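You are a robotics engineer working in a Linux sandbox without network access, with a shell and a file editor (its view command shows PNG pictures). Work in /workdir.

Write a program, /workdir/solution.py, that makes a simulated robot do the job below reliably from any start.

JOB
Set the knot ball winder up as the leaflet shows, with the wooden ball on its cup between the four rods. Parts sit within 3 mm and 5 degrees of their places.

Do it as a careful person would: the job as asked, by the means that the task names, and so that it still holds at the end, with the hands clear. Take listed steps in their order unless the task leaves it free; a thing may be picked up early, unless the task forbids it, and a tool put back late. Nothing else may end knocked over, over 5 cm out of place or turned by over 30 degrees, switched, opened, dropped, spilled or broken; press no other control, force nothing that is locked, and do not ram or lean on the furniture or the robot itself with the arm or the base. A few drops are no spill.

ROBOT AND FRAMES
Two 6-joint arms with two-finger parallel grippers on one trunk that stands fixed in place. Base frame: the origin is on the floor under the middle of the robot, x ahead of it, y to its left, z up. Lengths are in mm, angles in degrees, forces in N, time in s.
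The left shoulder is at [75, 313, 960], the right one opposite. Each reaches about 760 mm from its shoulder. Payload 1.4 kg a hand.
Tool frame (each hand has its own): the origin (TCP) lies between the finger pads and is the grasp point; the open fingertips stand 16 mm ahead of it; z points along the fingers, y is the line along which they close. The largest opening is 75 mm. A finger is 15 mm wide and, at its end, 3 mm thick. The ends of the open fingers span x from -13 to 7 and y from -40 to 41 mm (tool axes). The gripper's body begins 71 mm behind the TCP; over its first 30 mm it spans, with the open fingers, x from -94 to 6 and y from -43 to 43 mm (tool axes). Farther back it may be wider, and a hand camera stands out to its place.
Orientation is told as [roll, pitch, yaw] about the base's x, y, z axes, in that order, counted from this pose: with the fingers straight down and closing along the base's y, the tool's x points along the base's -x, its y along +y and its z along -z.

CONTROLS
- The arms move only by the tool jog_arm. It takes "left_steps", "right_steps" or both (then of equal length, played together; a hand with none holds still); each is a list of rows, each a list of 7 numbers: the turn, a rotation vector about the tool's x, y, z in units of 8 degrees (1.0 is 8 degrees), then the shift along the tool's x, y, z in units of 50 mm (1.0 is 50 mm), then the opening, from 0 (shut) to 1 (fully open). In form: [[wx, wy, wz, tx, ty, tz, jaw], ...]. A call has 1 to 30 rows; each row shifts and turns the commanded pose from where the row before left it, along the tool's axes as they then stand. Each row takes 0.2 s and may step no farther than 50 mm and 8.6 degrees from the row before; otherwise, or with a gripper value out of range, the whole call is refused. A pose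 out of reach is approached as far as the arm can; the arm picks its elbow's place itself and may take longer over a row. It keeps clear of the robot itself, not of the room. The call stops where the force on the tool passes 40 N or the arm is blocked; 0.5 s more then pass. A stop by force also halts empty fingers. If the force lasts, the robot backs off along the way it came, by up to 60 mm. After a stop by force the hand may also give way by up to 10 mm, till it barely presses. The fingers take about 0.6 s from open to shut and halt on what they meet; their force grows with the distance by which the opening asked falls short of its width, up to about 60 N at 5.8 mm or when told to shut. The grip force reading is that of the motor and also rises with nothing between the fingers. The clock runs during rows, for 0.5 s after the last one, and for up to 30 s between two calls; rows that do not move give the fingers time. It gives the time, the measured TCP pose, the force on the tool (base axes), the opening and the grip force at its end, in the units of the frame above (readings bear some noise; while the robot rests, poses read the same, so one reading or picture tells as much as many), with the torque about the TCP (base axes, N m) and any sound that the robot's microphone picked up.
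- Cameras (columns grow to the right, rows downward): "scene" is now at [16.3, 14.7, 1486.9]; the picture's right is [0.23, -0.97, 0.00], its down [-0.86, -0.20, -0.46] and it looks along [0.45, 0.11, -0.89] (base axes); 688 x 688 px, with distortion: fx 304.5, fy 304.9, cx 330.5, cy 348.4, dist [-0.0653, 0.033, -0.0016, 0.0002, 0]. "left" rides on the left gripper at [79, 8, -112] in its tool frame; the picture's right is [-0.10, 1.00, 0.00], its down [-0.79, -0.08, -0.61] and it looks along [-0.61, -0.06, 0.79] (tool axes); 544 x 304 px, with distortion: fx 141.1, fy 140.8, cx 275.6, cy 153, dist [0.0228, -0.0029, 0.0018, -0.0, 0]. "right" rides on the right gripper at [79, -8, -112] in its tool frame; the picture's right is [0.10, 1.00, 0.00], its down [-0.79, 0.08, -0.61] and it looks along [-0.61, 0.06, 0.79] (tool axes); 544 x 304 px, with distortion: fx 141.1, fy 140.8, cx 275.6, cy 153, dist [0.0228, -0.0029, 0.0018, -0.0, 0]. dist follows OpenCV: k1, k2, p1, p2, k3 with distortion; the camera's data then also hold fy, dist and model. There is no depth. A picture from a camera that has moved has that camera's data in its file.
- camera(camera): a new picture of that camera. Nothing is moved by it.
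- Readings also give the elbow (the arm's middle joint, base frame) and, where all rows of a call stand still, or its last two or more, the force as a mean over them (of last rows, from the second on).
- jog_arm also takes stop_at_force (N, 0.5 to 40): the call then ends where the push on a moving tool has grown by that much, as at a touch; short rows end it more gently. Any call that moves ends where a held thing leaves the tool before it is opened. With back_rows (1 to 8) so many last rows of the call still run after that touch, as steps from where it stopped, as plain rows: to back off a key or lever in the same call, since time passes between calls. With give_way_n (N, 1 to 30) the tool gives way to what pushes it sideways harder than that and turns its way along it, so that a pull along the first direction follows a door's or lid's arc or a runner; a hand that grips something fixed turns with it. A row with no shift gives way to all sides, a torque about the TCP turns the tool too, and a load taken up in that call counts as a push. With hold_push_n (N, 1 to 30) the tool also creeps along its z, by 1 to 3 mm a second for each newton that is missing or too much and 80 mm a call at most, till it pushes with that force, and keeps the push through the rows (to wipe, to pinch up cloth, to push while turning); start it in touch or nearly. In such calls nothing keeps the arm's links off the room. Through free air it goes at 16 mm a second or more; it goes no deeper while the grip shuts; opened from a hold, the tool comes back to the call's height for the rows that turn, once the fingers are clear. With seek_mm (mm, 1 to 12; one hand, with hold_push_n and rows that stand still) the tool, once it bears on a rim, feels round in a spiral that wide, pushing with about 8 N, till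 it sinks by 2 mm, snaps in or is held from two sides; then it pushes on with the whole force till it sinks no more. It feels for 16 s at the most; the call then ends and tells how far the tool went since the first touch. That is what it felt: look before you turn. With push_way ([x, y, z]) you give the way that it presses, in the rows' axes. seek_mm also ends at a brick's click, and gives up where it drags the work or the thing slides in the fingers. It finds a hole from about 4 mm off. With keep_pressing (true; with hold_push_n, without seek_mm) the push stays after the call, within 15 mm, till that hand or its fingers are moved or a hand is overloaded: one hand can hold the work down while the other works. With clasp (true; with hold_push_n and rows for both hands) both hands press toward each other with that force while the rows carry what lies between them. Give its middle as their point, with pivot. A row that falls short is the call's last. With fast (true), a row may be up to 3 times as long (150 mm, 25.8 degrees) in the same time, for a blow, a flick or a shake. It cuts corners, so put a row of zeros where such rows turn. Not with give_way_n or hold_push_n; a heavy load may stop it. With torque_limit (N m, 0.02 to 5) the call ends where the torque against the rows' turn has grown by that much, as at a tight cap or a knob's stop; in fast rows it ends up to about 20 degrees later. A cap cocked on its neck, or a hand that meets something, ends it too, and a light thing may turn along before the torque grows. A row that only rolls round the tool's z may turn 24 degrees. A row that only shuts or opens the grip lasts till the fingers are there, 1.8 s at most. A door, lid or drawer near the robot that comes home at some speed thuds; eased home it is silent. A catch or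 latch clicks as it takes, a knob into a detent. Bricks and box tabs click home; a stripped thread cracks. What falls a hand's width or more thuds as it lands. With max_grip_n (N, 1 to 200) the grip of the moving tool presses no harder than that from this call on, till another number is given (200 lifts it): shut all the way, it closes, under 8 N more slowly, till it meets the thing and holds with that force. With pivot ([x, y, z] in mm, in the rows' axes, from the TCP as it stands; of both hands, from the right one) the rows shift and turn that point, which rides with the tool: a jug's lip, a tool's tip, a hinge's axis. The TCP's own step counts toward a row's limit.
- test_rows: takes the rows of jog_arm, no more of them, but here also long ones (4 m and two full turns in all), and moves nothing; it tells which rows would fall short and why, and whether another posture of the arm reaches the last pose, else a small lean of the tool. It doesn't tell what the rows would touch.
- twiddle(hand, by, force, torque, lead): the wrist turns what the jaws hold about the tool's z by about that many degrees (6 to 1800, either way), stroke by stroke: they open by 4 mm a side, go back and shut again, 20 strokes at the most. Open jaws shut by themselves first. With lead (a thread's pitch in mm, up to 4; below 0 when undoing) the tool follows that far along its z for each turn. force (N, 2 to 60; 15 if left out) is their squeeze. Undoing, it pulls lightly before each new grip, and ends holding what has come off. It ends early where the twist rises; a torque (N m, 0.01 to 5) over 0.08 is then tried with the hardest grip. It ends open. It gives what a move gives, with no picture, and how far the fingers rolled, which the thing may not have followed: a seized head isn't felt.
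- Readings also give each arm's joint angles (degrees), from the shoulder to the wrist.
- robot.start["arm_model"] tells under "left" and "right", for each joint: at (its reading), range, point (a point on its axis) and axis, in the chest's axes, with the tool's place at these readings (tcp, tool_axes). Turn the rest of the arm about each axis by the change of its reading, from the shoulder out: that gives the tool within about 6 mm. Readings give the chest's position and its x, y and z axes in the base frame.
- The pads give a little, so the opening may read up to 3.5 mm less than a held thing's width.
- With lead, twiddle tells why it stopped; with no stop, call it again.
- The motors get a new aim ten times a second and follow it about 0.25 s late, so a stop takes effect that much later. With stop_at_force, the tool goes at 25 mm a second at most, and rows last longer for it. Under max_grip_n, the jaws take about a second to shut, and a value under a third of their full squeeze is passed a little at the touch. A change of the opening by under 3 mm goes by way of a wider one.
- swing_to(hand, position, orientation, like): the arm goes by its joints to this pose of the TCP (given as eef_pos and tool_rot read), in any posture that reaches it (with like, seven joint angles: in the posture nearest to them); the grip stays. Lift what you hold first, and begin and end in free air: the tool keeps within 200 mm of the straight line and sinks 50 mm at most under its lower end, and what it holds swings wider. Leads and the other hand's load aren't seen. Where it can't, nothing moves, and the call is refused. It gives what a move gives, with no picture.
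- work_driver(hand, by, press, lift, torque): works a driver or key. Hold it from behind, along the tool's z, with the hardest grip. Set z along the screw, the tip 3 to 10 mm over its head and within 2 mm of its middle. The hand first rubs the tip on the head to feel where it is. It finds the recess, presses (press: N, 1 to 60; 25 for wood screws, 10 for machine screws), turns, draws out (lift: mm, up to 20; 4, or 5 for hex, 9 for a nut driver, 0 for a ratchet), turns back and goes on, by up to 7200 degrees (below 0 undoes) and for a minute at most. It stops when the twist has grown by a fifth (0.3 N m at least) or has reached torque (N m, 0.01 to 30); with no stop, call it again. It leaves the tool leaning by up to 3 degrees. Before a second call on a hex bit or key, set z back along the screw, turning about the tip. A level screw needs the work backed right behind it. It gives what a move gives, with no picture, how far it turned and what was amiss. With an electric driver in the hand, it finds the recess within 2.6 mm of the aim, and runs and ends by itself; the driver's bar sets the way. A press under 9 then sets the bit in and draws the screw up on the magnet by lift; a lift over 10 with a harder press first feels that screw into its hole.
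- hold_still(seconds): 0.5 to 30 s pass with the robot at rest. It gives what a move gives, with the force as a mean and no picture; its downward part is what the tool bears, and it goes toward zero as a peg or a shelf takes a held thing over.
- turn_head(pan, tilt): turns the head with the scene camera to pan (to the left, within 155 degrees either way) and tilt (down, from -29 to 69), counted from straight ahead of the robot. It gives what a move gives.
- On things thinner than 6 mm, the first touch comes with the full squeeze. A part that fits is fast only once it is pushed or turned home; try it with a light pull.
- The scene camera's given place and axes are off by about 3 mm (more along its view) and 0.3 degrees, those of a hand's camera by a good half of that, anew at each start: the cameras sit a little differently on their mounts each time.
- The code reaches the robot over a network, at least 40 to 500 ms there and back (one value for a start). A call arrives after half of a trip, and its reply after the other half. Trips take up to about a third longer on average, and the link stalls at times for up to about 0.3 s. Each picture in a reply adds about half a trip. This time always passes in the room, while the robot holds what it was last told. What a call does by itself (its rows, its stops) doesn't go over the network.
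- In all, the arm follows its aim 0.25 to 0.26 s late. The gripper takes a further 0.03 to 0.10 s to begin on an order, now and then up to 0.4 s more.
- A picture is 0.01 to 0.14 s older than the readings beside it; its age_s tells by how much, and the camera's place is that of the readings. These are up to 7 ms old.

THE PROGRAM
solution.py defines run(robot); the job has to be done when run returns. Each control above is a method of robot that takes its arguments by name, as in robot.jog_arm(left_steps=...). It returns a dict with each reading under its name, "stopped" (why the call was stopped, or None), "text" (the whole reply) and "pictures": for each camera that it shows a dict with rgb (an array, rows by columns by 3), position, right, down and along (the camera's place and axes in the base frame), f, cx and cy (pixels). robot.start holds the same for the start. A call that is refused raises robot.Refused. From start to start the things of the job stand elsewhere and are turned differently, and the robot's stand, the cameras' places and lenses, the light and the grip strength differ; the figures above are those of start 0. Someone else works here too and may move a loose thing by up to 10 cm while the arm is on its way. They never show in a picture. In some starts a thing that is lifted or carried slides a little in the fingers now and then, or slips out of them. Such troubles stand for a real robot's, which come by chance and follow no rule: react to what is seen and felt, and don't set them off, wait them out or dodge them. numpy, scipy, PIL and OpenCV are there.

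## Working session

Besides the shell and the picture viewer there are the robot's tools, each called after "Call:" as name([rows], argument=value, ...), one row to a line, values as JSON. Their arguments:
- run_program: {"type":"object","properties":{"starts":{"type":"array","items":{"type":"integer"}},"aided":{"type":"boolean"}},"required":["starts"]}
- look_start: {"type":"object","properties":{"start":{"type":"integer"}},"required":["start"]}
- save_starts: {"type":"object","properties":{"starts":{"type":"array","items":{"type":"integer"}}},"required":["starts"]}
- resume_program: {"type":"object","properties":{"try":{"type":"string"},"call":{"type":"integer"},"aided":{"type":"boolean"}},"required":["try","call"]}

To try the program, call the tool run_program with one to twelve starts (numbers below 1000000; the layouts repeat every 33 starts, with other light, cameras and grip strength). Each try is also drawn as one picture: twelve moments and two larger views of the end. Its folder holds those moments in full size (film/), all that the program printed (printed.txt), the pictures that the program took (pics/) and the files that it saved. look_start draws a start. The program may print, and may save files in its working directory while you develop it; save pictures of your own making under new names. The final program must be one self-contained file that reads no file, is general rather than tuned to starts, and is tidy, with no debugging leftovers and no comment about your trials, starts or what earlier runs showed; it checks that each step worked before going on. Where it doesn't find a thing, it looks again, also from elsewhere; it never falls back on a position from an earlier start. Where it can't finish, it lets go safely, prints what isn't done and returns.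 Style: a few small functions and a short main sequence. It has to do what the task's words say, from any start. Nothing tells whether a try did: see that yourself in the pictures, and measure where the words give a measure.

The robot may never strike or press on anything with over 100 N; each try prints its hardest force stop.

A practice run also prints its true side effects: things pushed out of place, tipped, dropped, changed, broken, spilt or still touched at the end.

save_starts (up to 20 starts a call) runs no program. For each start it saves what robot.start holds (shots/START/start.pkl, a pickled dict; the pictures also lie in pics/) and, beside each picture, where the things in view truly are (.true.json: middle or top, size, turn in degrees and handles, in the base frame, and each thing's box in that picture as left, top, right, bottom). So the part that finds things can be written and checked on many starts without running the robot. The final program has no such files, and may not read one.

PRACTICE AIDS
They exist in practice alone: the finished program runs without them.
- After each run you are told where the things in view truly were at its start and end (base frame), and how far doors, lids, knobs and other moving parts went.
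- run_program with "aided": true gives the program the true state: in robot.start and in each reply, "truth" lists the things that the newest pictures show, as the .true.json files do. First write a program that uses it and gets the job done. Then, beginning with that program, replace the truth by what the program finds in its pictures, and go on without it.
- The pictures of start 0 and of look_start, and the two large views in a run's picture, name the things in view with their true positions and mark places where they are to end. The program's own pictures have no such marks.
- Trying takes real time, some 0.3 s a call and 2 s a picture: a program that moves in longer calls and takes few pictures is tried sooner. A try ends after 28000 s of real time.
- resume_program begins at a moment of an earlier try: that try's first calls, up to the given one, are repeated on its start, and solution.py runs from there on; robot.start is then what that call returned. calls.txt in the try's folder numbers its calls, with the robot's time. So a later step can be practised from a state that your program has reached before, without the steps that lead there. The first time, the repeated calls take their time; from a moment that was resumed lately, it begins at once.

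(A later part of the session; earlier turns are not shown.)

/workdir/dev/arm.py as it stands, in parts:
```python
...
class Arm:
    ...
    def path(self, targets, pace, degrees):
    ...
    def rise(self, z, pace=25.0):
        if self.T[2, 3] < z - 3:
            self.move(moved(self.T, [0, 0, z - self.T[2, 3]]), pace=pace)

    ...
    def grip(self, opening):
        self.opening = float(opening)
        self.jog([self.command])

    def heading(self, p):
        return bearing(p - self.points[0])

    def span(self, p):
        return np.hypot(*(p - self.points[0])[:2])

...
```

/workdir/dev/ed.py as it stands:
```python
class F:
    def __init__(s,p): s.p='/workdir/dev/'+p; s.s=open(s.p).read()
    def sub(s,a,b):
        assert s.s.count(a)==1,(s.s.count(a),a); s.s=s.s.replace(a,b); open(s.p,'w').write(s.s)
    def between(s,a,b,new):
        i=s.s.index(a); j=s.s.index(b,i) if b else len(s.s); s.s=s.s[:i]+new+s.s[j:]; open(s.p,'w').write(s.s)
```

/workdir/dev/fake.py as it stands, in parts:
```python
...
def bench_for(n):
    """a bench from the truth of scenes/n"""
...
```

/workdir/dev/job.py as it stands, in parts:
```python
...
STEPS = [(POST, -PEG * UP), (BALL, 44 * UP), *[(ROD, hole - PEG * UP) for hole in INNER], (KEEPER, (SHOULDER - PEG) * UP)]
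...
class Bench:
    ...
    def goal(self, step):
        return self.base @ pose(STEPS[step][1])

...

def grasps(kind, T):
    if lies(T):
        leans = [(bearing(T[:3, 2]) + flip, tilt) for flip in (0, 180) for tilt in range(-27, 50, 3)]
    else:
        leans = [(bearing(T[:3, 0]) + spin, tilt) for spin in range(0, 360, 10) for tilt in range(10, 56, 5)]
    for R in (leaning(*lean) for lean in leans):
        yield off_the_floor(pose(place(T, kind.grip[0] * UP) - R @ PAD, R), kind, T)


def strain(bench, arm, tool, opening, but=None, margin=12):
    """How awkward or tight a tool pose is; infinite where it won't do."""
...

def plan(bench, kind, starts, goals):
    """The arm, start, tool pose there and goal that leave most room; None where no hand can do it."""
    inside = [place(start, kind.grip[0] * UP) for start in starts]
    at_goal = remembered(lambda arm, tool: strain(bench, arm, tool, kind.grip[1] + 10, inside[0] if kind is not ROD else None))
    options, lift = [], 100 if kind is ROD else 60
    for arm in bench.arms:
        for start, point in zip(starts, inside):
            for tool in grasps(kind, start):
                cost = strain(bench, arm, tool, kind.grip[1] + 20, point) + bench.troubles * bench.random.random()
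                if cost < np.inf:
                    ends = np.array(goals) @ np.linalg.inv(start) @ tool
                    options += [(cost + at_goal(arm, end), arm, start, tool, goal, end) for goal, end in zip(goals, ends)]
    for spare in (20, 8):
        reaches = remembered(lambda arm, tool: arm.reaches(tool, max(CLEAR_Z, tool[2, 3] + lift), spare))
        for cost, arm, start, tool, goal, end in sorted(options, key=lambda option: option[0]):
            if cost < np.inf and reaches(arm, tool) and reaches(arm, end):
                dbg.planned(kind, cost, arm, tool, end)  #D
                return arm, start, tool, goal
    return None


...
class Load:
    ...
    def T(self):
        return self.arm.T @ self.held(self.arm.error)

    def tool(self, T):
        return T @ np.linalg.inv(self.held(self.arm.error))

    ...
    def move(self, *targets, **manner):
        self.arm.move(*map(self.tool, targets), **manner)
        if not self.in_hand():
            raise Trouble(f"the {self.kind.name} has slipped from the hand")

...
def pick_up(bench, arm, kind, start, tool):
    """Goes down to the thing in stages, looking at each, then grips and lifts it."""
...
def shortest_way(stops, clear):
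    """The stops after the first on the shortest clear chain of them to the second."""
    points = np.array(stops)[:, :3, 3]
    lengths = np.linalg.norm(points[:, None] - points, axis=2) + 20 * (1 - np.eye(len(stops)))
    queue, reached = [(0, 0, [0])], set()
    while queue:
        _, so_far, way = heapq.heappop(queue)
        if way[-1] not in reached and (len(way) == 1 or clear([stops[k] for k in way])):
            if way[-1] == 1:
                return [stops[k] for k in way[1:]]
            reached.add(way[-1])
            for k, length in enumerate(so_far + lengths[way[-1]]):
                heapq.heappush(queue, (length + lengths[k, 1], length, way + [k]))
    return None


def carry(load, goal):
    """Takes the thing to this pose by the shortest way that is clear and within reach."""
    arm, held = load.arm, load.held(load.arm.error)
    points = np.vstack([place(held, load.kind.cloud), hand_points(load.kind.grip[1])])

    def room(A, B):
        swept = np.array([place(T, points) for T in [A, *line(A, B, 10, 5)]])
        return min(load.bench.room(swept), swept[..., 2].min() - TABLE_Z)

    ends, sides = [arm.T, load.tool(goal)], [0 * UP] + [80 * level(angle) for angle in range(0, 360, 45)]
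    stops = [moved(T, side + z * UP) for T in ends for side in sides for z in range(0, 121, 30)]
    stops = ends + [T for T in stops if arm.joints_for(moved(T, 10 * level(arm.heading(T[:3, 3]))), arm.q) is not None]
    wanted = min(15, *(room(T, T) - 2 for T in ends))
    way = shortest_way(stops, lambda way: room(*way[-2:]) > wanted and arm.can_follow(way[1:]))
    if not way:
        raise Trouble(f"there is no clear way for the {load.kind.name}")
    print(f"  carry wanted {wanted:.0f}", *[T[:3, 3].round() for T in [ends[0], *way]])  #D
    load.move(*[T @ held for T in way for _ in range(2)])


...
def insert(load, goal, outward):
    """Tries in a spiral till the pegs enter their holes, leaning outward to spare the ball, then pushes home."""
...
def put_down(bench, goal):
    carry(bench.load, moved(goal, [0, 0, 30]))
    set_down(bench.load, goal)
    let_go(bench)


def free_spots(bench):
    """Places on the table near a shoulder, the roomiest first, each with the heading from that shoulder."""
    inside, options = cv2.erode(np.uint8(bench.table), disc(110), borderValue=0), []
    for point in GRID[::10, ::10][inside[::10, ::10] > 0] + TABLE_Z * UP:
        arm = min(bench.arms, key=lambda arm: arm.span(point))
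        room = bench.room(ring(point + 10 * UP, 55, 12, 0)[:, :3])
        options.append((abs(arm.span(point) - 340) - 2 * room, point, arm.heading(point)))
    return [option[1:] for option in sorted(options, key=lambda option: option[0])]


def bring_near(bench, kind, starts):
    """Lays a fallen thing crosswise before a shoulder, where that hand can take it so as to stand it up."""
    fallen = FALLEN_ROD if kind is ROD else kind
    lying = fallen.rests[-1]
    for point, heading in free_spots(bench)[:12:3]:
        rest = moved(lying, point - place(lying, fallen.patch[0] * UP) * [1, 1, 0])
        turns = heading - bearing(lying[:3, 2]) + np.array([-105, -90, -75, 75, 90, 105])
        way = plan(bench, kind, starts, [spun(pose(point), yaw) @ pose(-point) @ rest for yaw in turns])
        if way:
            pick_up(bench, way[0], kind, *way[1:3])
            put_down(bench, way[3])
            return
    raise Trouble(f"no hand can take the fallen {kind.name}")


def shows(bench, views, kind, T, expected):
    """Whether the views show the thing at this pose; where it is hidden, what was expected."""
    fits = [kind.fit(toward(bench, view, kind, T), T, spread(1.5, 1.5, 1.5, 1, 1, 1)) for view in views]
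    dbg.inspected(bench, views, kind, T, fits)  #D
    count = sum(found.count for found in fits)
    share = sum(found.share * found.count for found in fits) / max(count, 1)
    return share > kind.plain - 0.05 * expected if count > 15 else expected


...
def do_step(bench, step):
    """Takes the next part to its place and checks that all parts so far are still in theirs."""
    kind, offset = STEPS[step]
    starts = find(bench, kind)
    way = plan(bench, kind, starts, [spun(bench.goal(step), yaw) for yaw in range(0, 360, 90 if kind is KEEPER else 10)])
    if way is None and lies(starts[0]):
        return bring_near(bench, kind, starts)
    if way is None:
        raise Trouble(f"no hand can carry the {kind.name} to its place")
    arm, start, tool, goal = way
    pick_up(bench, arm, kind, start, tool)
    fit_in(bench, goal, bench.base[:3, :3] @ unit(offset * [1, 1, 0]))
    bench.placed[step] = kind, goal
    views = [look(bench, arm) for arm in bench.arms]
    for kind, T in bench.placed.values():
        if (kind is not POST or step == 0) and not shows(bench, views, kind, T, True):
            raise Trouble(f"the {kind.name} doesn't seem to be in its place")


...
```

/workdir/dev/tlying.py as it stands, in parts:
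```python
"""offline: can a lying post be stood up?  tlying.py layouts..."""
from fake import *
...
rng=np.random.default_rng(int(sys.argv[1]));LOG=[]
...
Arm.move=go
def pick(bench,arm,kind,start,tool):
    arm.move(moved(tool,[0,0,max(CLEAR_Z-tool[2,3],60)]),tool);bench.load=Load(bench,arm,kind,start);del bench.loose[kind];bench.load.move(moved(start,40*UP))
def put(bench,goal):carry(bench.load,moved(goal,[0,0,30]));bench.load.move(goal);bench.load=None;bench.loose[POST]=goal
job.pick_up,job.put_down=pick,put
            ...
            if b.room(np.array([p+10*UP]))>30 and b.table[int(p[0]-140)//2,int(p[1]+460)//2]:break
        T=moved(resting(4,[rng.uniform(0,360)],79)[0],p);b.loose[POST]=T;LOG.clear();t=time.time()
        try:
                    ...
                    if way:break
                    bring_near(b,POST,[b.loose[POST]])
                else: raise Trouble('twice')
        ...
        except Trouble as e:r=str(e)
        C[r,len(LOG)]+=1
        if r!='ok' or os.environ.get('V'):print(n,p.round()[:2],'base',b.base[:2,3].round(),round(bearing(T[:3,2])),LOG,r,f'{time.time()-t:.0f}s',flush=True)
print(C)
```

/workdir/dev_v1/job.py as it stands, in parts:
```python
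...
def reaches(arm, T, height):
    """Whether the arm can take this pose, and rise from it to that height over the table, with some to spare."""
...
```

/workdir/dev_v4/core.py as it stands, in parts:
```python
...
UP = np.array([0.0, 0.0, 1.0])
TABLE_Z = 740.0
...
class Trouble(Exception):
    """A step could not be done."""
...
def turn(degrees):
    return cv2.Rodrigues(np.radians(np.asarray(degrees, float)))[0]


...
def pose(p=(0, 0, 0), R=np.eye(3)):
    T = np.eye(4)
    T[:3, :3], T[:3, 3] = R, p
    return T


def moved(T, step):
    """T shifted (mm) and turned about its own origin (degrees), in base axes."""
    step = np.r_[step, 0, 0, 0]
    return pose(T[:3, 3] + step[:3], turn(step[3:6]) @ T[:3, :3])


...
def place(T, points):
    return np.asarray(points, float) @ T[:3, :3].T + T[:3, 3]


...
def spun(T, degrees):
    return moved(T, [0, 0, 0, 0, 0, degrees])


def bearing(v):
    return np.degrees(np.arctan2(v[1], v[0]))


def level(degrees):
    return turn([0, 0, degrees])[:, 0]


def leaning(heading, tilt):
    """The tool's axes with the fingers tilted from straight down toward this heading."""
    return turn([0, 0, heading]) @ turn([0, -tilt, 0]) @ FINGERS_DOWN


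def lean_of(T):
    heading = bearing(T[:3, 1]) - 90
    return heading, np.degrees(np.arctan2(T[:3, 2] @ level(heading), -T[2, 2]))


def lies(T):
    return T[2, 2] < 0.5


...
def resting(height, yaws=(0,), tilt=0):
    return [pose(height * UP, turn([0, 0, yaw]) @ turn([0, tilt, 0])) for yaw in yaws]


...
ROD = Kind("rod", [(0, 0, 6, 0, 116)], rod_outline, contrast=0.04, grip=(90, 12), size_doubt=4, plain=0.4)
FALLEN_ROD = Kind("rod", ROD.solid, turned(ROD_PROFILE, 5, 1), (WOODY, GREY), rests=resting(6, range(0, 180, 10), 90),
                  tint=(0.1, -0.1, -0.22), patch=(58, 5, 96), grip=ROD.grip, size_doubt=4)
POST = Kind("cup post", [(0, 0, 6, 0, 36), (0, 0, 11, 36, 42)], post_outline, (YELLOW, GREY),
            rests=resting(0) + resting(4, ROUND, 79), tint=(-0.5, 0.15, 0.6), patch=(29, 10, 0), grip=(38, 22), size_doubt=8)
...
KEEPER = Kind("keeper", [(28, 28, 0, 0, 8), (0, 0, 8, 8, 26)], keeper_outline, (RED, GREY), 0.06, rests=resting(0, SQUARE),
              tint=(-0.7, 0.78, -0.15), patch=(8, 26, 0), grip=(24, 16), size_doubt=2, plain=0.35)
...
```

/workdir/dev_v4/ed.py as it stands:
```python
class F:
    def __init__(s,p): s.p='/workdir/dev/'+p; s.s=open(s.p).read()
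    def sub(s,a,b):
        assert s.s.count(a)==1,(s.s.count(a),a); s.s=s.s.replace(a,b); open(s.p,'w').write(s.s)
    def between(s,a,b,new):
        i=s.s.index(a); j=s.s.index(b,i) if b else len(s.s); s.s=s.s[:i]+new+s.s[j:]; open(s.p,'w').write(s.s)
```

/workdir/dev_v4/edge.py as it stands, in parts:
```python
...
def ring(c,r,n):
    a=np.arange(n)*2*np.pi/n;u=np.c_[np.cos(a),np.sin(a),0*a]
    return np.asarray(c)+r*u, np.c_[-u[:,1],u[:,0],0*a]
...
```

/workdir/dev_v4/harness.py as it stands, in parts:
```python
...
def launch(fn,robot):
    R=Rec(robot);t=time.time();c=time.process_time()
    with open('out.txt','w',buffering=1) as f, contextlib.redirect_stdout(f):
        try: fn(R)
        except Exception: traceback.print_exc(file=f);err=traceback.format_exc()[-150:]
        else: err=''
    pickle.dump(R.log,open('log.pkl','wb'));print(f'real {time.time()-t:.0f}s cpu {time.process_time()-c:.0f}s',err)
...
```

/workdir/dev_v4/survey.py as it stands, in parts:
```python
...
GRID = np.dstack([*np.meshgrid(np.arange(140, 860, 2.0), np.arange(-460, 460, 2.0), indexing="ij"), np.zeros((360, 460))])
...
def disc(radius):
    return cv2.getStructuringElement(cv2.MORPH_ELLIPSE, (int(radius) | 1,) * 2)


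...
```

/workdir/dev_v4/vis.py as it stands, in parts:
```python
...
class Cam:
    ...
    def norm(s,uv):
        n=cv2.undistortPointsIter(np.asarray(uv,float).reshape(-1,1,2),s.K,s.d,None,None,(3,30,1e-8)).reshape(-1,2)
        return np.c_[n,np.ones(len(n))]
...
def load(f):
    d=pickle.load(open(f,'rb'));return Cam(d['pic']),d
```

```bash
cd /workdir/dev; python3 - <<'E'
from ed import F
f=F('job.py')
f.sub('''def grasps(kind, T):
    if lies(T):
        leans = [(bearing(T[:3, 2]) + flip, tilt) for flip in (0, 180) for tilt in range(-27, 50, 3)]
''','''def grasps(kind, T, skews):
    """Tool poses on the thing; a lying one is taken along its length, or askew by these angles."""
    if lies(T):
        leans = [(bearing(T[:3, 2]) + flip + skew, tilt) for flip in (0, 180) for skew in skews for tilt in range(-27, 50, 3)]
''')
f.sub('def plan(bench, kind, starts, goals):','def plan(bench, kind, starts, goals, skews=(0,)):')
f.sub('grasps(kind, start):','grasps(kind, start, skews):')
f.between('def free_spots(','def shows(','''def free_spots(bench):
    """Places on the table near a shoulder and apart from each other, the roomiest first."""
    inside, options, chosen = cv2.erode(np.uint8(bench.table), disc(110), borderValue=0), [], []
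    for point in GRID[::10, ::10][inside[::10, ::10] > 0] + TABLE_Z * UP:
        room = bench.room(ring(point + 10 * UP, 55, 12, 0)[:, :3])
        options.append((abs(min(arm.span(point) for arm in bench.arms) - 340) - 2 * room, point))
    for _, point in sorted(options, key=lambda option: option[0]):
        if len(chosen) < 4 and all(np.linalg.norm(point - other) > 70 for other in chosen):
            chosen.append(point)
    return chosen


def bring_near(bench, kind, starts, goals):
    """Lays a fallen thing where a hand can take it so as to stand it up."""
    fallen = FALLEN_ROD if kind is ROD else kind
    lying = moved(fallen.rests[-1], -place(fallen.rests[-1], fallen.patch[0] * UP) * [1, 1, 0])
    rests = []
    for point in free_spots(bench):
        turned_about = [spun(pose(point), yaw) @ lying for yaw in range(0, 360, 30)]
        rests += [rest for rest in turned_about if plan(bench, kind, [rest], goals)]
        for skew in (0, 15, 30, 45) if rests else ():
            way = plan(bench, kind, starts, rests, {skew, -skew})
            if way:
                pick_up(bench, way[0], kind, *way[1:3])
                return put_down(bench, way[3])
    raise Trouble(f"no hand can take the fallen {kind.name}")


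''')
f.sub('''    way = plan(bench, kind, starts, [spun(bench.goal(step), yaw) for yaw in range(0, 360, 90 if kind is KEEPER else 10)])
    if way is None and lies(starts[0]):
        return bring_near(bench, kind, starts)
''','''    goals = [spun(bench.goal(step), yaw) for yaw in range(0, 360, 90 if kind is KEEPER else 10)]
    way = plan(bench, kind, starts, goals)
    if way is None and lies(starts[0]):
        return bring_near(bench, kind, starts, goals)
''')
f=F('tlying.py')
f.sub("bring_near(b,POST,[b.loose[POST]])","bring_near(b,POST,[b.loose[POST]],goals)")
f.sub("def pick(bench,arm,kind,start,tool):\n","def pick(bench,arm,kind,start,tool):\n    KEPT.append(LOG[-1]+f' s{(lean_of(tool)[0]-bearing(start[:3,2])+90)%180-90:.0f}')\n")
f.sub("LOG=[]","LOG=[];KEPT=[]");f.sub("LOG.clear()","KEPT.clear()");f.sub("len(LOG)","len(KEPT)");f.sub(",LOG,r,",",KEPT,r,")
f.sub("if r!='ok' or","if r!='ok' or len(KEPT)>1 or")
E
export OMP_NUM_THREADS=1 OPENBLAS_NUM_THREADS=1; (python3 tlying.py 1 2 6 15 > /tmp/l1.txt 2>&1 &); time python3 tlying.py 2 23 8 11; sleep 60; cat /tmp/l1.txt
```

```text
23 [267. 288.] base [395.  19.] 67 ['r7:-3/48>30/48 s0', 'r13:29/-15>-4/64 s0'] ok 15s
8 [ 605. -106.] base [445. -32.] 115 ['l15:-16/48>12/48 s15', 'l25:-3/48>-109/-31 s0'] ok 25s
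8 [604.  31.] base [445. -32.] -42 [] no hand can take the fallen cup post 54s
8 [633.  18.] base [445. -32.] 14 [] no hand can take the fallen cup post 43s
11 [451.  99.] base [554. -35.] -37 ['l10:21/18>-92/18 s30', 'l26:-122/-15>4/64 s0'] ok 11s
11 [599.  61.] base [554. -35.] 82 [] no hand can take the fallen cup post 20s
11 [454.  49.] base [554. -35.] 15 ['l29:-121/-3>74/-3 s15'] there is no clear way for the cup post 10s
11 [617.  84.] base [554. -35.] 107 [] no hand can take the fallen cup post 22s
Counter({('ok', 1): 10, ('no hand can take the fallen cup post', 0): 4, ('ok', 2): 3, ('there is no clear way for the cup post', 1): 1})
2 [427.  83.] base [449. -33.] 52 [] no hand can take the fallen cup post 59s
2 [389. 153.] base [449. -33.] -11 ['l5:12/27>-59/27 s0', 'l19:-59/-15>1/64 s0'] ok 25s
6 [700. 211.] base [495. -84.] -136 ['l20:40/48>47/48 s-15', 'l25:-119/-15>2/64 s0'] ok 13s
6 [582. 108.] base [495. -84.] -30 ['l25:21/42>-90/42 s30', 'l25:-119/-15>2/64 s0'] ok 10s
6 [606. 157.] base [495. -84.] 165 ['l14:-15/24>46/24 s-15', 'l25:-119/-15>2/64 s0'] ok 10s
6 [620. 130.] base [495. -84.] -53 ['l23:11/42>-75/42 s45', 'l25:-119/-15>2/64 s0'] ok 9s
6 [643. 240.] base [495. -84.] -58 ['l14:-19/42>-90/42 s30', 'l25:-119/-15>2/64 s0'] ok 8s
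6 [577. 159.] base [495. -84.] -89 ['l21:-55/39>-93/39 s15', 'r33:8/48>103/-31 s0'] ok 34s
15 [362. 299.] base [294.  19.] -114 ['l14:73/-6>37/-6 s0', 'l31:37/42>-79/-37 s0'] ok 65s
15 [397. 346.] base [294.  19.] -128 ['l32:50/45>-79/-34 s0'] there is no clear way for the cup post 9s
real	4m18.880s
user	3m49.116s
sys	0m3.748s
```

```bash
cd /workdir/dev; cat /tmp/l1.txt | tail -4; grep -n "def bring_near" -A18 job.py; cat ../solution.py; pgrep -af tlying
```

```text
15 [362. 299.] base [294.  19.] -114 ['l14:73/-6>37/-6 s0', 'l31:37/42>-79/-37 s0'] ok 65s
15 [397. 346.] base [294.  19.] -128 ['l32:50/45>-79/-34 s0'] there is no clear way for the cup post 9s
15 [384. 272.] base [294.  19.] 101 ['l7:-81/21>-0/21 s-0', 'l20:-0/48>-79/-31 s0'] ok 31s
Counter({('ok', 2): 9, ('ok', 1): 7, ('no hand can take the fallen cup post', 0): 1, ('there is no clear way for the cup post', 1): 1})
483:def bring_near(bench, kind, starts, goals):
484-    """Lays a fallen thing where a hand can take it so as to stand it up."""
485-    fallen = FALLEN_ROD if kind is ROD else kind
486-    lying = moved(fallen.rests[-1], -place(fallen.rests[-1], fallen.patch[0] * UP) * [1, 1, 0])
487-    rests = []
488-    for point in free_spots(bench):
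489-        turned_about = [spun(pose(point), yaw) @ lying for yaw in range(0, 360, 30)]
490-        rests += [rest for rest in turned_about if plan(bench, kind, [rest], goals)]
491-        for skew in (0, 15, 30, 45) if rests else ():
492-            way = plan(bench, kind, starts, rests, {skew, -skew})
493-            if way:
494-                pick_up(bench, way[0], kind, *way[1:3])
495-                return put_down(bench, way[3])
496-    raise Trouble(f"no hand can take the fallen {kind.name}")
497-
498-
499-def shows(bench, views, kind, T, expected):
500-    """Whether the views show the thing at this pose; where it is hidden, what was expected."""
501-    fits = [kind.fit(toward(bench, view, kind, T), T, spread(1.5, 1.5, 1.5, 1, 1, 1)) for view in views]
import sys;sys.path.insert(0,'/workdir/dev')
import harness, job
def run(robot):
    del job.STEPS[1:]
    harness.inject(robot,job,'cup post',0,0)
    harness.launch(job.run, robot)
```

```bash
cd /workdir/dev; python3 - <<'E'
from ed import F
f=F('job.py')
f.sub('''    points = np.array(stops)[:, :3, 3]
''','''    points = (np.array(stops)[:, :3] * [30, 30, 30, 1]).reshape(-1, 12)
''')
f.sub('''    stops = [moved(T, side + z * UP) for T in ends for side in sides for z in range(0, 121, 30)]
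''','''    stops = [moved(T, side + z * UP) for T in ends for side in sides for z in range(0, 121, 30)]
    stops += [pose(T[:3, 3] + z * UP, leaning(arm.heading(T[:3, 3]), 15)) for T in ends for z in (30, 75, 120)]
''')
E
cat >> harness.py <<'E'
def topple(robot,job,seed):
    """dev only: the first held post is laid over at a random spot near its place"""
    import core
    carry=job.carry;rng=np.random.default_rng(seed);done=[]
    def faulty(load,goal):
        if not done:
            done.append(1);b=load.bench
            for _ in range(3000):
                p=load.origin[:3,3]+rng.uniform(30,100)*core.level(rng.uniform(0,360));h=rng.uniform(0,360)
                T=core.pose(p+9*core.UP,core.turn(35*core.level(h+90))@load.T[:3,:3]);tool=load.tool(T)
                if b.room(np.array([p+10*core.UP,p+10*core.UP+40*core.level(h)]))>28 and b.table[int(p[0]-140)//2,int(p[1]+460)//2] and job.strain(b,load.arm,tool,50)<20 and load.arm.reaches(tool,tool[2,3]+40,5):
                    try: carry(load,core.moved(T,30*core.UP));break
                    except core.Trouble: pass
            load.move(T,pace=8);print('INJECT topple',p,round(h));load.arm.grip(55);load.arm.rise(load.arm.T[2,3]+60);load.arm.grip(0)
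            raise core.Trouble('injected')
        return carry(load,goal)
    job.carry=faulty
E
cat > stub_post.py <<'E'
import sys;sys.path.insert(0,'/workdir/dev')
import harness, job, zlib, json
def run(robot):
    del job.STEPS[1:]
    harness.topple(robot,job,zlib.crc32(json.dumps(robot.start['left_eef_pos']).encode()))
    harness.launch(job.run, robot)
E
cp stub_post.py ../solution.py
cat > /tmp/c.py <<'E'
import sys;sys.path.insert(0,'/workdir/dev');sys.argv=['x','0']
from tlying import *
for n,p,h in((11,(454,49),15),(15,(397,346),-128)):
    b=bench_for(n);T=moved(resting(4,[h],79)[0],np.r_[p,740]);b.loose[POST]=T;KEPT.clear()
    goals=[spun(b.goal(0),y) for y in range(0,360,10)]
    try:
        way=plan(b,POST,[T],goals)
        if way: pick(b,way[0],POST,way[1],way[2]);carry(b.load,moved(way[3],40*UP))
        else: bring_near(b,POST,[T],goals)
        print('ok',KEPT)
    except Trouble as e:print(e,KEPT)
E
python3 /tmp/c.py
```

```text
Counter()
  carry wanted 8 [492.  60. 799.] [412.  60. 829.] [515. 311. 819.] [515. 311. 789.]
ok ['l29:-121/-3>74/-3 s15']
  carry wanted -1 [371. 313. 799.] [371. 313. 859.] [290.  14. 861.] [290.  14. 831.]
ok ['l31:50/42>-79/-37 s0']
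```

Call:
run_program(starts=[3005,3007,3010,3012,3013,3015,3017,3020,3021,3026], aided=true)

```text
start 3005: the program ran to its end; ended at 637 s after 268 calls; force stops 0; side effects: none; picture: runs/033_start3005/film.png
truly, at the start (base frame, mm): winding rod middle [568.0, 153.0, 805.0], turned -84.0 degrees; winding rod middle [572.0, 106.0, 805.0], turned -84.0 degrees; winding rod middle [520.0, 149.0, 805.0], turned -84.0 degrees; winding rod middle [524.0, 101.0, 805.0], turned -84.0 degrees; cup post middle [357.0, 102.0, 761.0], turned -169.0 degrees; wooden ball middle [498.0, -138.0, 759.0], turned -114.0 degrees; keeper plate middle [366.0, -178.0, 753.0], turned 63.0 degrees; rod block middle [522.0, 125.0, 751.0], turned -84.0 degrees; ball rest middle [505.0, -185.0, 746.0], turned -90.0 degrees; leaflet middle [732.0, 71.0, 873.0], turned -89.0 degrees
truly, at the end (base frame, mm): winding rod middle [568.0, 153.0, 805.0], turned -84.0 degrees; winding rod middle [572.0, 106.0, 805.0], turned -84.0 degrees; winding rod middle [520.0, 149.0, 805.0], turned -84.0 degrees; winding rod middle [524.0, 101.0, 805.0], turned -84.0 degrees; cup post middle [330.0, 119.0, 748.0], turned 176.0 degrees; wooden ball middle [498.0, -138.0, 759.0], turned -114.0 degrees; keeper plate middle [366.0, -178.0, 753.0], turned 63.0 degrees; ball rest middle [505.0, -185.0, 746.0], turned -90.0 degrees; rod block middle [522.0, 125.0, 751.0], turned -84.0 degrees
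real 814s cpu 300s

start 3007: the program ran to its end; ended at 309 s after 213 calls; force stops 0; side effects: none; picture: runs/033_start3007/film.png
truly, at the start (base frame, mm): winding rod middle [395.0, 309.0, 805.0], turned -70.0 degrees; winding rod middle [411.0, 264.0, 805.0], turned -70.0 degrees; winding rod middle [349.0, 293.0, 805.0], turned -70.0 degrees; winding rod middle [366.0, 248.0, 805.0], turned -70.0 degrees; cup post middle [294.0, 175.0, 761.0], turned -75.0 degrees; wooden ball middle [469.0, -24.0, 759.0], turned 156.0 degrees; keeper plate middle [380.0, -196.0, 753.0], turned -176.0 degrees; rod block middle [358.0, 270.0, 751.0], turned -70.0 degrees; ball rest middle [455.0, -85.0, 746.0], turned -90.0 degrees; leaflet middle [712.0, 96.0, 873.0], turned -71.0 degrees
truly, at the end (base frame, mm): winding rod middle [395.0, 309.0, 805.0], turned -70.0 degrees; winding rod middle [411.0, 264.0, 805.0], turned -70.0 degrees; winding rod middle [349.0, 293.0, 805.0], turned -70.0 degrees; winding rod middle [366.0, 248.0, 805.0], turned -70.0 degrees; cup post middle [395.0, 65.0, 768.0], turned 116.0 degrees; wooden ball middle [469.0, -24.0, 759.0], turned 156.0 degrees; keeper plate middle [380.0, -196.0, 753.0], turned -176.0 degrees; rod block middle [358.0, 270.0, 751.0], turned -70.0 degrees; ball rest middle [455.0, -85.0, 746.0], turned -90.0 degrees
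real 460s cpu 104s

start 3010: the program ran to its end; ended at 189 s after 117 calls; force stops 0; side effects: none; picture: runs/033_start3010/film.png
truly, at the start (base frame, mm): winding rod middle [528.0, 186.0, 805.0], turned -105.0 degrees; winding rod middle [516.0, 140.0, 805.0], turned -105.0 degrees; winding rod middle [482.0, 199.0, 805.0], turned -105.0 degrees; winding rod middle [470.0, 152.0, 805.0], turned -105.0 degrees; cup post middle [353.0, 224.0, 761.0], turned 121.0 degrees; wooden ball middle [499.0, -82.0, 759.0], turned 52.0 degrees; keeper plate middle [408.0, -258.0, 753.0], turned 62.0 degrees; ball rest middle [455.0, -135.0, 746.0], turned -90.0 degrees; rod block middle [476.0, 175.0, 751.0], turned -105.0 degrees
truly, at the end (base frame, mm): winding rod middle [528.0, 186.0, 805.0], turned -105.0 degrees; winding rod middle [516.0, 140.0, 805.0], turned -105.0 degrees; winding rod middle [482.0, 199.0, 805.0], turned -105.0 degrees; winding rod middle [470.0, 152.0, 805.0], turned -105.0 degrees; cup post middle [395.0, 15.0, 768.0], turned -7.0 degrees; wooden ball middle [499.0, -82.0, 759.0], turned 52.0 degrees; keeper plate middle [408.0, -258.0, 753.0], turned 62.0 degrees; rod block middle [476.0, 175.0, 751.0], turned -105.0 degrees; ball rest middle [455.0, -135.0, 746.0], turned -90.0 degrees
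real 353s cpu 64s

start 3012: the program ran to its end; ended at 897 s after 981 calls; force stops 0; side effects: none; picture: runs/033_start3012/film.png
truly, at the start (base frame, mm): winding rod middle [540.0, 235.0, 805.0], turned -85.0 degrees; winding rod middle [544.0, 188.0, 805.0], turned -85.0 degrees; winding rod middle [492.0, 231.0, 805.0], turned -85.0 degrees; winding rod middle [496.0, 183.0, 805.0], turned -85.0 degrees; cup post middle [593.0, 121.0, 761.0], turned 58.0 degrees; wooden ball middle [541.0, -67.0, 759.0], turned 81.0 degrees; keeper plate middle [536.0, -233.0, 753.0], turned 161.0 degrees; cord end fuser cord middle [429.0, 691.0, 760.0]; fuser plunger middle [280.0, 850.0, 886.0], slid to -0.0 (shut 0.0, open 22.0); ball rest middle [555.0, -135.0, 746.0], turned -90.0 degrees; cord end fuser middle [350.0, 850.0, 813.0], turned 180.0 degrees; rod block middle [494.0, 207.0, 751.0], turned -85.0 degrees
truly, at the end (base frame, mm): winding rod middle [540.0, 235.0, 805.0], turned -85.0 degrees; winding rod middle [544.0, 188.0, 805.0], turned -85.0 degrees; winding rod middle [492.0, 231.0, 805.0], turned -85.0 degrees; winding rod middle [496.0, 183.0, 805.0], turned -85.0 degrees; cup post middle [496.0, 153.0, 748.0], turned -87.0 degrees; wooden ball middle [541.0, -67.0, 759.0], turned 81.0 degrees; keeper plate middle [536.0, -233.0, 753.0], turned 161.0 degrees; rod block middle [494.0, 207.0, 751.0], turned -85.0 degrees
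truly, parts that move: fuser plunger slides from 0 (shut) to 22 (open) mm: -0 at the start, -0 to -0 on the way, -0 at the end
real 1142s cpu 485s

start 3013: the program ran to its end; ended at 176 s after 110 calls; force stops 0; side effects: none; picture: runs/033_start3013/film.png
truly, at the start (base frame, mm): winding rod middle [516.0, 250.0, 805.0], turned -76.0 degrees; winding rod middle [528.0, 203.0, 805.0], turned -76.0 degrees; winding rod middle [469.0, 238.0, 805.0], turned -76.0 degrees; winding rod middle [481.0, 191.0, 805.0], turned -76.0 degrees; cup post middle [616.0, 79.0, 761.0], turned 62.0 degrees; wooden ball middle [644.0, -9.0, 759.0], turned -57.0 degrees; keeper plate middle [399.0, -241.0, 753.0], turned -139.0 degrees; ball rest middle [555.0, -135.0, 746.0], turned -90.0 degrees; cord end fuser cord middle [429.0, 691.0, 760.0]; rod block middle [475.0, 215.0, 751.0], turned -76.0 degrees; cord end fuser middle [350.0, 850.0, 813.0], turned -180.0 degrees
truly, at the end (base frame, mm): winding rod middle [516.0, 250.0, 805.0], turned -76.0 degrees; winding rod middle [528.0, 203.0, 805.0], turned -76.0 degrees; winding rod middle [469.0, 238.0, 805.0], turned -76.0 degrees; winding rod middle [481.0, 191.0, 805.0], turned -76.0 degrees; cup post middle [495.0, 15.0, 768.0], turned -133.0 degrees; wooden ball middle [644.0, -9.0, 759.0], turned -57.0 degrees; keeper plate middle [399.0, -241.0, 753.0], turned -139.0 degrees; rod block middle [475.0, 215.0, 751.0], turned -76.0 degrees
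real 310s cpu 51s

start 3015: the program ran to its end; ended at 292 s after 264 calls; force stops 0; side effects: none; picture: runs/033_start3015/film.png
truly, at the start (base frame, mm): winding rod middle [532.0, 155.0, 805.0], turned -94.0 degrees; winding rod middle [529.0, 107.0, 805.0], turned -94.0 degrees; winding rod middle [484.0, 158.0, 805.0], turned -94.0 degrees; winding rod middle [481.0, 110.0, 805.0], turned -94.0 degrees; cup post middle [356.0, 149.0, 761.0], turned -75.0 degrees; wooden ball middle [538.0, -198.0, 767.0], turned -125.0 degrees; keeper plate middle [417.0, -181.0, 753.0], turned -154.0 degrees; rod block middle [483.0, 134.0, 751.0], turned -94.0 degrees; ball rest middle [538.0, -198.0, 746.0], turned -125.0 degrees
truly, at the end (base frame, mm): winding rod middle [532.0, 155.0, 805.0], turned -94.0 degrees; winding rod middle [529.0, 107.0, 805.0], turned -94.0 degrees; winding rod middle [484.0, 158.0, 805.0], turned -94.0 degrees; winding rod middle [481.0, 110.0, 805.0], turned -94.0 degrees; cup post middle [445.0, -35.0, 768.0], turned -176.0 degrees; wooden ball middle [538.0, -198.0, 767.0], turned -125.0 degrees; keeper plate middle [417.0, -181.0, 753.0], turned -154.0 degrees; rod block middle [483.0, 134.0, 751.0], turned -94.0 degrees; ball rest middle [538.0, -198.0, 746.0], turned -125.0 degrees
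real 471s cpu 74s

start 3017: the program ran to its end; ended at 210 s after 110 calls; force stops 0; side effects: none; picture: runs/033_start3017/film.png
truly, at the start (base frame, mm): winding rod middle [560.0, 94.0, 805.0], turned -115.0 degrees; winding rod middle [540.0, 51.0, 805.0], turned -115.0 degrees; winding rod middle [517.0, 115.0, 805.0], turned -115.0 degrees; winding rod middle [496.0, 71.0, 805.0], turned -115.0 degrees; cup post middle [382.0, -195.0, 761.0], turned 65.0 degrees; wooden ball middle [563.0, -174.0, 759.0], turned 179.0 degrees; keeper plate middle [462.0, -381.0, 753.0], turned 98.0 degrees; cord end fuser plug middle [380.0, 503.0, 830.0], turned 180.0 degrees; cord end fuser cord middle [379.0, 591.0, 760.0]; ball rest middle [505.0, -235.0, 746.0], turned -90.0 degrees; cord end fuser middle [300.0, 750.0, 813.0], turned 180.0 degrees; fuser power key middle [375.0, 780.0, 792.0], slid to -0.0 (shut 0.0, open 2.0); rod block middle [506.0, 93.0, 751.0], turned -115.0 degrees
truly, at the end (base frame, mm): winding rod middle [560.0, 94.0, 805.0], turned -115.0 degrees; winding rod middle [540.0, 51.0, 805.0], turned -115.0 degrees; winding rod middle [517.0, 115.0, 805.0], turned -115.0 degrees; winding rod middle [496.0, 71.0, 805.0], turned -115.0 degrees; cup post middle [445.0, -85.0, 768.0], turned -5.0 degrees; wooden ball middle [563.0, -174.0, 759.0], turned 179.0 degrees; keeper plate middle [462.0, -381.0, 753.0], turned 98.0 degrees; ball rest middle [505.0, -235.0, 746.0], turned -90.0 degrees; cord end fuser cord middle [379.0, 591.0, 760.0]; rod block middle [506.0, 93.0, 751.0], turned -115.0 degrees
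truly, parts that move: fuser power key slides from 0 (shut) to 2 (open) mm: -0 at the start, -0 to -0 on the way, -0 at the end
real 372s cpu 78s

start 3020: the program ran to its end; ended at 210 s after 101 calls; force stops 0; side effects: none; picture: runs/033_start3020/film.png
truly, at the start (base frame, mm): winding rod middle [533.0, 220.0, 805.0], turned -85.0 degrees; winding rod middle [537.0, 172.0, 805.0], turned -85.0 degrees; winding rod middle [486.0, 216.0, 805.0], turned -85.0 degrees; winding rod middle [489.0, 168.0, 805.0], turned -85.0 degrees; cup post middle [356.0, 169.0, 761.0], turned -9.0 degrees; wooden ball middle [515.0, -120.0, 759.0], turned 10.0 degrees; keeper plate middle [435.0, -258.0, 753.0], turned -58.0 degrees; cord end fuser plug middle [330.0, 603.0, 830.0], turned 180.0 degrees; ball rest middle [455.0, -135.0, 746.0], turned -90.0 degrees; cord end fuser cord middle [329.0, 691.0, 760.0]; fuser plunger middle [180.0, 850.0, 886.0], slid to -0.0 (shut 0.0, open 22.0); cord end fuser middle [250.0, 850.0, 813.0], turned -180.0 degrees; rod block middle [488.0, 192.0, 751.0], turned -85.0 degrees; fuser power key middle [325.0, 880.0, 792.0], slid to -0.0 (shut 0.0, open 2.0)
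truly, at the end (base frame, mm): winding rod middle [533.0, 220.0, 805.0], turned -85.0 degrees; winding rod middle [537.0, 172.0, 805.0], turned -85.0 degrees; winding rod middle [486.0, 216.0, 805.0], turned -85.0 degrees; winding rod middle [489.0, 168.0, 805.0], turned -85.0 degrees; cup post middle [395.0, 15.0, 768.0], turned -55.0 degrees; wooden ball middle [515.0, -120.0, 759.0], turned 10.0 degrees; keeper plate middle [435.0, -258.0, 753.0], turned -58.0 degrees; rod block middle [488.0, 192.0, 751.0], turned -85.0 degrees; ball rest middle [455.0, -135.0, 746.0], turned -90.0 degrees
truly, parts that move: fuser plunger slides from 0 (shut) to 22 (open) mm: -0 at the start, -0 to -0 on the way, -0 at the end; fuser power key slides from 0 (shut) to 2 (open) mm: -0 at the start, -0 to -0 on the way, -0 at the end
real 361s cpu 76s

start 3021: the program ran to its end; ended at 80 s after 39 calls; force stops 0; side effects: none; picture: runs/033_start3021/film.png
truly, at the start (base frame, mm): winding rod middle [453.0, 177.0, 805.0], turned -115.0 degrees; winding rod middle [433.0, 134.0, 805.0], turned -115.0 degrees; winding rod middle [410.0, 197.0, 805.0], turned -115.0 degrees; winding rod middle [389.0, 154.0, 805.0], turned -115.0 degrees; cup post middle [517.0, 54.0, 761.0], turned 103.0 degrees; wooden ball middle [563.0, -88.0, 759.0], turned 87.0 degrees; keeper plate middle [371.0, -186.0, 753.0], turned -80.0 degrees; rod block middle [399.0, 176.0, 751.0], turned -115.0 degrees; ball rest middle [455.0, -135.0, 746.0], turned -90.0 degrees; leaflet middle [705.0, 56.0, 873.0], turned -84.0 degrees
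truly, at the end (base frame, mm): winding rod middle [453.0, 177.0, 805.0], turned -115.0 degrees; winding rod middle [433.0, 134.0, 805.0], turned -115.0 degrees; winding rod middle [410.0, 197.0, 805.0], turned -115.0 degrees; winding rod middle [389.0, 154.0, 805.0], turned -115.0 degrees; cup post middle [555.0, -58.0, 748.0], turned 60.0 degrees; wooden ball middle [561.0, -95.0, 759.0], turned 81.0 degrees; keeper plate middle [371.0, -186.0, 753.0], turned -80.0 degrees; leaflet middle [705.0, 56.0, 873.0], turned -84.0 degrees; ball rest middle [455.0, -135.0, 746.0], turned -90.0 degrees; rod block middle [399.0, 176.0, 751.0], turned -115.0 degrees
real 132s cpu 26s

start 3026: the program ran to its end; ended at 723 s after 635 calls; force stops 0; side effects: none; picture: runs/033_start3026/film.png
truly, at the start (base frame, mm): winding rod middle [523.0, 190.0, 805.0], turned -87.0 degrees; winding rod middle [526.0, 142.0, 805.0], turned -87.0 degrees; winding rod middle [475.0, 188.0, 805.0], turned -87.0 degrees; winding rod middle [478.0, 140.0, 805.0], turned -87.0 degrees; cup post middle [331.0, 233.0, 761.0], turned 168.0 degrees; wooden ball middle [529.0, -192.0, 759.0], turned 114.0 degrees; keeper plate middle [330.0, -184.0, 753.0], turned 30.0 degrees; ball rest middle [455.0, -135.0, 746.0], turned -90.0 degrees; rod block middle [477.0, 164.0, 751.0], turned -87.0 degrees; leaflet middle [675.0, 25.0, 873.0], turned -91.0 degrees
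truly, at the end (base frame, mm): winding rod middle [523.0, 190.0, 805.0], turned -87.0 degrees; winding rod middle [526.0, 142.0, 805.0], turned -87.0 degrees; winding rod middle [475.0, 188.0, 805.0], turned -87.0 degrees; winding rod middle [478.0, 140.0, 805.0], turned -87.0 degrees; cup post middle [395.0, 15.0, 768.0], turned 65.0 degrees; wooden ball middle [529.0, -192.0, 759.0], turned 114.0 degrees; keeper plate middle [330.0, -184.0, 753.0], turned 30.0 degrees; rod block middle [477.0, 164.0, 751.0], turned -87.0 degrees; ball rest middle [455.0, -135.0, 746.0], turned -90.0 degrees
real 913s cpu 130s
```

```bash
cd /workdir; for s in 3005 3007 3010 3012 3013 3015 3017 3020 3021 3026; do echo "== $s"; sed -n '/INJECT/,$p' runs/033_start$s/out.txt | grep -E '^Trouble|INJECT|gripped|set down|pressed|Error|plan |peck' | grep -v injected | awk '/ plan /{p=$4" "$6" "$8">"$10; next} / peck /{n++; next} {if(/gripped/){print "  "p" |"$0} else {if(n)printf "  pecks %d",n; n=0; print}}' | sed -E 's/ +/ /g' | uniq -c | cut -c6-130 | head -22; done; tail -5 runs/033_start3021/out.txt
```

```text
== 3005
 1 INJECT topple [349.7 112.9 743.7] 48
 7 Trouble: the left arm was stopped: None
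== 3007
 1 INJECT topple [363.2 189.2 739.7] 1
 1  right 11.2 -57/48>put | #101 gripped 20.5 [ 0.6 -0.7 1.1]
 1  set down [ 0. 0.6 -3.2 0.1 -0. -0. ] [ 0.5 -0.6 1.7]
 1  right 2.6 27/24>put | #155 gripped 20.8 [ 0.3 0.6 -0.4]
 1  set down [-1.6 0.6 -0.9 -0. 0.7 0. ] [0.1 0.2 6.7]
 1  right 13.5 -26/-15>put | #182 gripped 20.9 [ 0.1 0.2 -0. ]
 1  pecks 1 pressed [ 2.6 1.4 0.8 0.6 -0.7 -0.1] [-3.9 -4.2 5.1]
== 3010
 1 INJECT topple [422. 265.1 739.8] 90
 1  left 27.2 97/-15>put | #74 gripped 20.7 [1.8 0.8 0.5]
 1  pecks 2 pressed [ 1.1 -0.8 -0.9 -0.5 -0.3 -0.2] [-5.4 3.9 6.9]
== 3012
 1 INJECT topple [530.9 132.8 740.5] 211
 8 Trouble: no hand can take the fallen cup post
== 3013
 1 INJECT topple [596.2 141.3 738.8] 230
 1  left 27.6 -116/-15>put | #71 gripped 20.7 [ 0.5 -0.8 -0.8]
 1  pecks 1 pressed [ 1.3 -0.2 1. -0.1 -0.5 0.1] [-5. 3.5 6.1]
== 3015
 1 INJECT topple [353.2 121.4 739.7] 142
 1  left 25.7 -6/48>put | #73 gripped 20.8 [1.3 0.3 0.6]
 1  pecks 7 pressed [0.2 1.1 7.6 0.5 0. 0.1] [ 0.9 -1.5 2.7]
 1  pecks 1 pressed [ 1.9 -0.3 12.1 0.4 -0.2 0. ] [ 0.2 -0.7 1.4]
 1  pecks 1 pressed [-1.2 1.2 1.7 0.8 0.3 -0.1] [-0.3 0.1 1.4]
== 3017
 1 INJECT topple [ 340.9 -176.9 739.8] 104
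 1  right 17.3 75/-18>put | #69 gripped 20.7 [-0. -0.6 1.4]
 1  pecks 2 pressed [ 0.8 0.5 1.3 0.1 0. -0.1] [-7.7 -5. 9.7]
== 3020
 1 INJECT topple [301.9 182.2 739.5] 12
 1  left 25.4 30/-15>put | #71 gripped 20.5 [ 2. -1.5 0.8]
 1  pecks 1 pressed [ 1.4 -1.2 0.9 -0.6 -0.6 -0.2] [-5.4 4.2 8.1]
== 3021
 1 INJECT topple [529.1 -38.9 740.3] 61
24 Trouble: the left arm can't reach [537. -17. 905.]
== 3026
 1 INJECT topple [395.8 289. 739.7] 215
 1  left 23.1 -38/48>put | #73 gripped 20.5 [1. 0.8 0.5]
 1  pecks 8 pressed [ 2.1 -2.4 4.9 -0.3 -0.4 -0. ] [ 2.3 -6.5 3.1]
 1  pecks 1 pressed [-1.2 3.7 13.3 0.9 0.1 -0.2] [-2.9 4. 2.7]
 1  pecks 21Trouble: the cup post doesn't go in
 1  set down [ 2.1 7.4 2.5 -0.1 0.9 2.8] [-6.1 -2.7 26.5]
 1  left 23.7 -43/48>put | #546 gripped 20.3 [0.2 0.4 0.3]
 1  pecks 2 pressed [ 2.2 -2. 4.3 -0.3 -0.4 -0. ] [-1.4 0.6 3.4]
 1  pecks 3 pressed [ 3.6 -0.1 3.1 3.1 -3.3 0.1] [-3.3 5.7 3. ]
Trouble: the left arm can't reach [537. -17. 905.]
Trouble: the left arm can't reach [537. -17. 905.]
Trouble: the left arm can't reach [537. -17. 905.]
Trouble: the left arm can't reach [537. -17. 905.]
Not in place: cup post
```

```bash
cd /workdir; sed -n '/INJECT/,$p' runs/033_start3005/out.txt | grep -vE 'obs|inspect|seen (rod|keep|ball|base)' | sed -E 's/ +/ /g' | cut -c1-420 | sed -n '3,16p'; python3 - <<'E'
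import pickle,re
L=pickle.load(open('/workdir/runs/033_start3005/log.pkl','rb'))
k=[i for i,(n,kw,r) in enumerate(L) if n=='jog_arm' and ('out of reach' in r['text'] or 'measured one' in r['text'])][0]
for i in range(k-4,k+2):
    n,kw,r=L[i];print(i,n,{a:len(b) for a,b in kw.items() if a.endswith('steps')},r.get('left_eef_pos'),r.get('left_tool_rot'),r.get('left_joint angles'),r['text'][:30] if n=='test_rows' else '')
E
```

```text
 #80 seen cup post 0.94 0.40 err [ 1.6 -0.9 0. ] tilt 79/79
 placed [] stock [0, 1, 2, 3]
STEP cup post
 #81 seen cup post 0.95 0.40 err [ 1.6 -0.9 0. ] tilt 79/79
 #83 seen cup post 0.92 0.34 err [-0.7 1. 0. ] tilt 79/79
 plan cup post left cost 25.7 pick 10/48 R304 put -108/-31 R510
 #92 locate cup post 0.91/36 [-0.5 0.2 0. 0.3] err [-1.3 1.1 0. ] tilt 79/79
 #93 jog_arm: left hand out of reach, approached as far as the arm can: row 3 (row 3: the arm would meet the robot's body; short by 6.0 mm and 0.0 degrees)
Trouble: the left arm was stopped: None
 #107 seen cup post 0.95 0.40 err [ 1.5 -0.9 0. ] tilt 79/79
 placed [] stock [0, 1, 2, 3]
STEP cup post
 #108 seen cup post 0.94 0.40 err [ 1.6 -1. 0. ] tilt 79/79
 #110 seen cup post 0.88 0.33 err [-1.2 0.8 -0. ] tilt 79/79
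89 test_rows {'left_steps': 6} None None None left hand would fall short: ro
90 test_rows {'left_steps': 11} None None None every row is in reach
91 jog_arm {'left_steps': 8} [306.9, 116.5, 913.9] [-9.7, -50.0, -14.4] [39.7, -22.1, 0.0, 150.2, 1.9, 99.7, 16.1] 
92 camera {} None None None 
93 jog_arm {'left_steps': 6} [308.5, 119.0, 864.1] [-9.6, -49.9, -14.1] [39.0, -12.9, 0.0, 157.9, -14.8, 99.6, 16.0] 
94 swing_to {} [308.5, 118.8, 864.3] [-9.6, -49.9, -14.1] [39.1, -12.9, 0.0, 157.8, -14.8, 99.7, 16.0] 
```

```bash
cd /workdir/dev; python3 - <<'E'
import pickle,glob,numpy as np
M=[]
for d in glob.glob('/workdir/runs/02[25]_*')+glob.glob('/workdir/runs/031_*'):
    L=pickle.load(open(d+'/log.pkl','rb'))
    q=np.array([r[h+'_joint angles'] for n,kw,r in L if isinstance(r,dict) and 'left_joint angles' in r for h in('left','right')]);M.append((q[:,3].max(),q[:,3].min()))
print(np.sort(np.array(M)[:,0])[-8:],np.sort(np.array(M)[:,1])[:8])
E
grep -n "def reaches" -A4 arm.py; grep -n "def rise" -A14 arm.py; grep -n "abs(aside)" job.py
```

```text
[139.5 141.4 141.6 146.1 147.4 147.8 149.7 154. ] [19.8 29.5 31.8 33.5 33.6 33.9 36.1 38. ]
107:    def reaches(self, T, top, spare):
108-        """Whether the arm can come down from this height to this pose, with so much to spare."""
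109-        above, out = moved(T, [0, 0, max(top - T[2, 3], 0)]), level(self.heading(T[:3, 3]))
110-        return self.can_follow([moved(above, spare * out), moved(T, spare * out), moved(T, -0.6 * spare * out - 5 * UP)])
111-
141:    def rise(self, z, pace=25.0):
142-        if self.T[2, 3] < z - 3:
143-            self.move(moved(self.T, [0, 0, z - self.T[2, 3]]), pace=pace)
144-
145-    def park(self):
146-        if not self.parked:
147-            home = pose([250, self.points[0, 1], 1040], leaning(0, 30))
148-            if self.calibrated:
149-                self.rise(CLEAR_Z)
150-                self.move(home, pace=40)
151-            else:
152-                self.swing(home)
153-        self.parked = True
154-
155-    def grip(self, opening):
169:    if abs(aside) > (135 if tilt < 0 else 100) or span > 540 + 3.2 * max(tilt, 0) or not -45 < tilt < 85:
```

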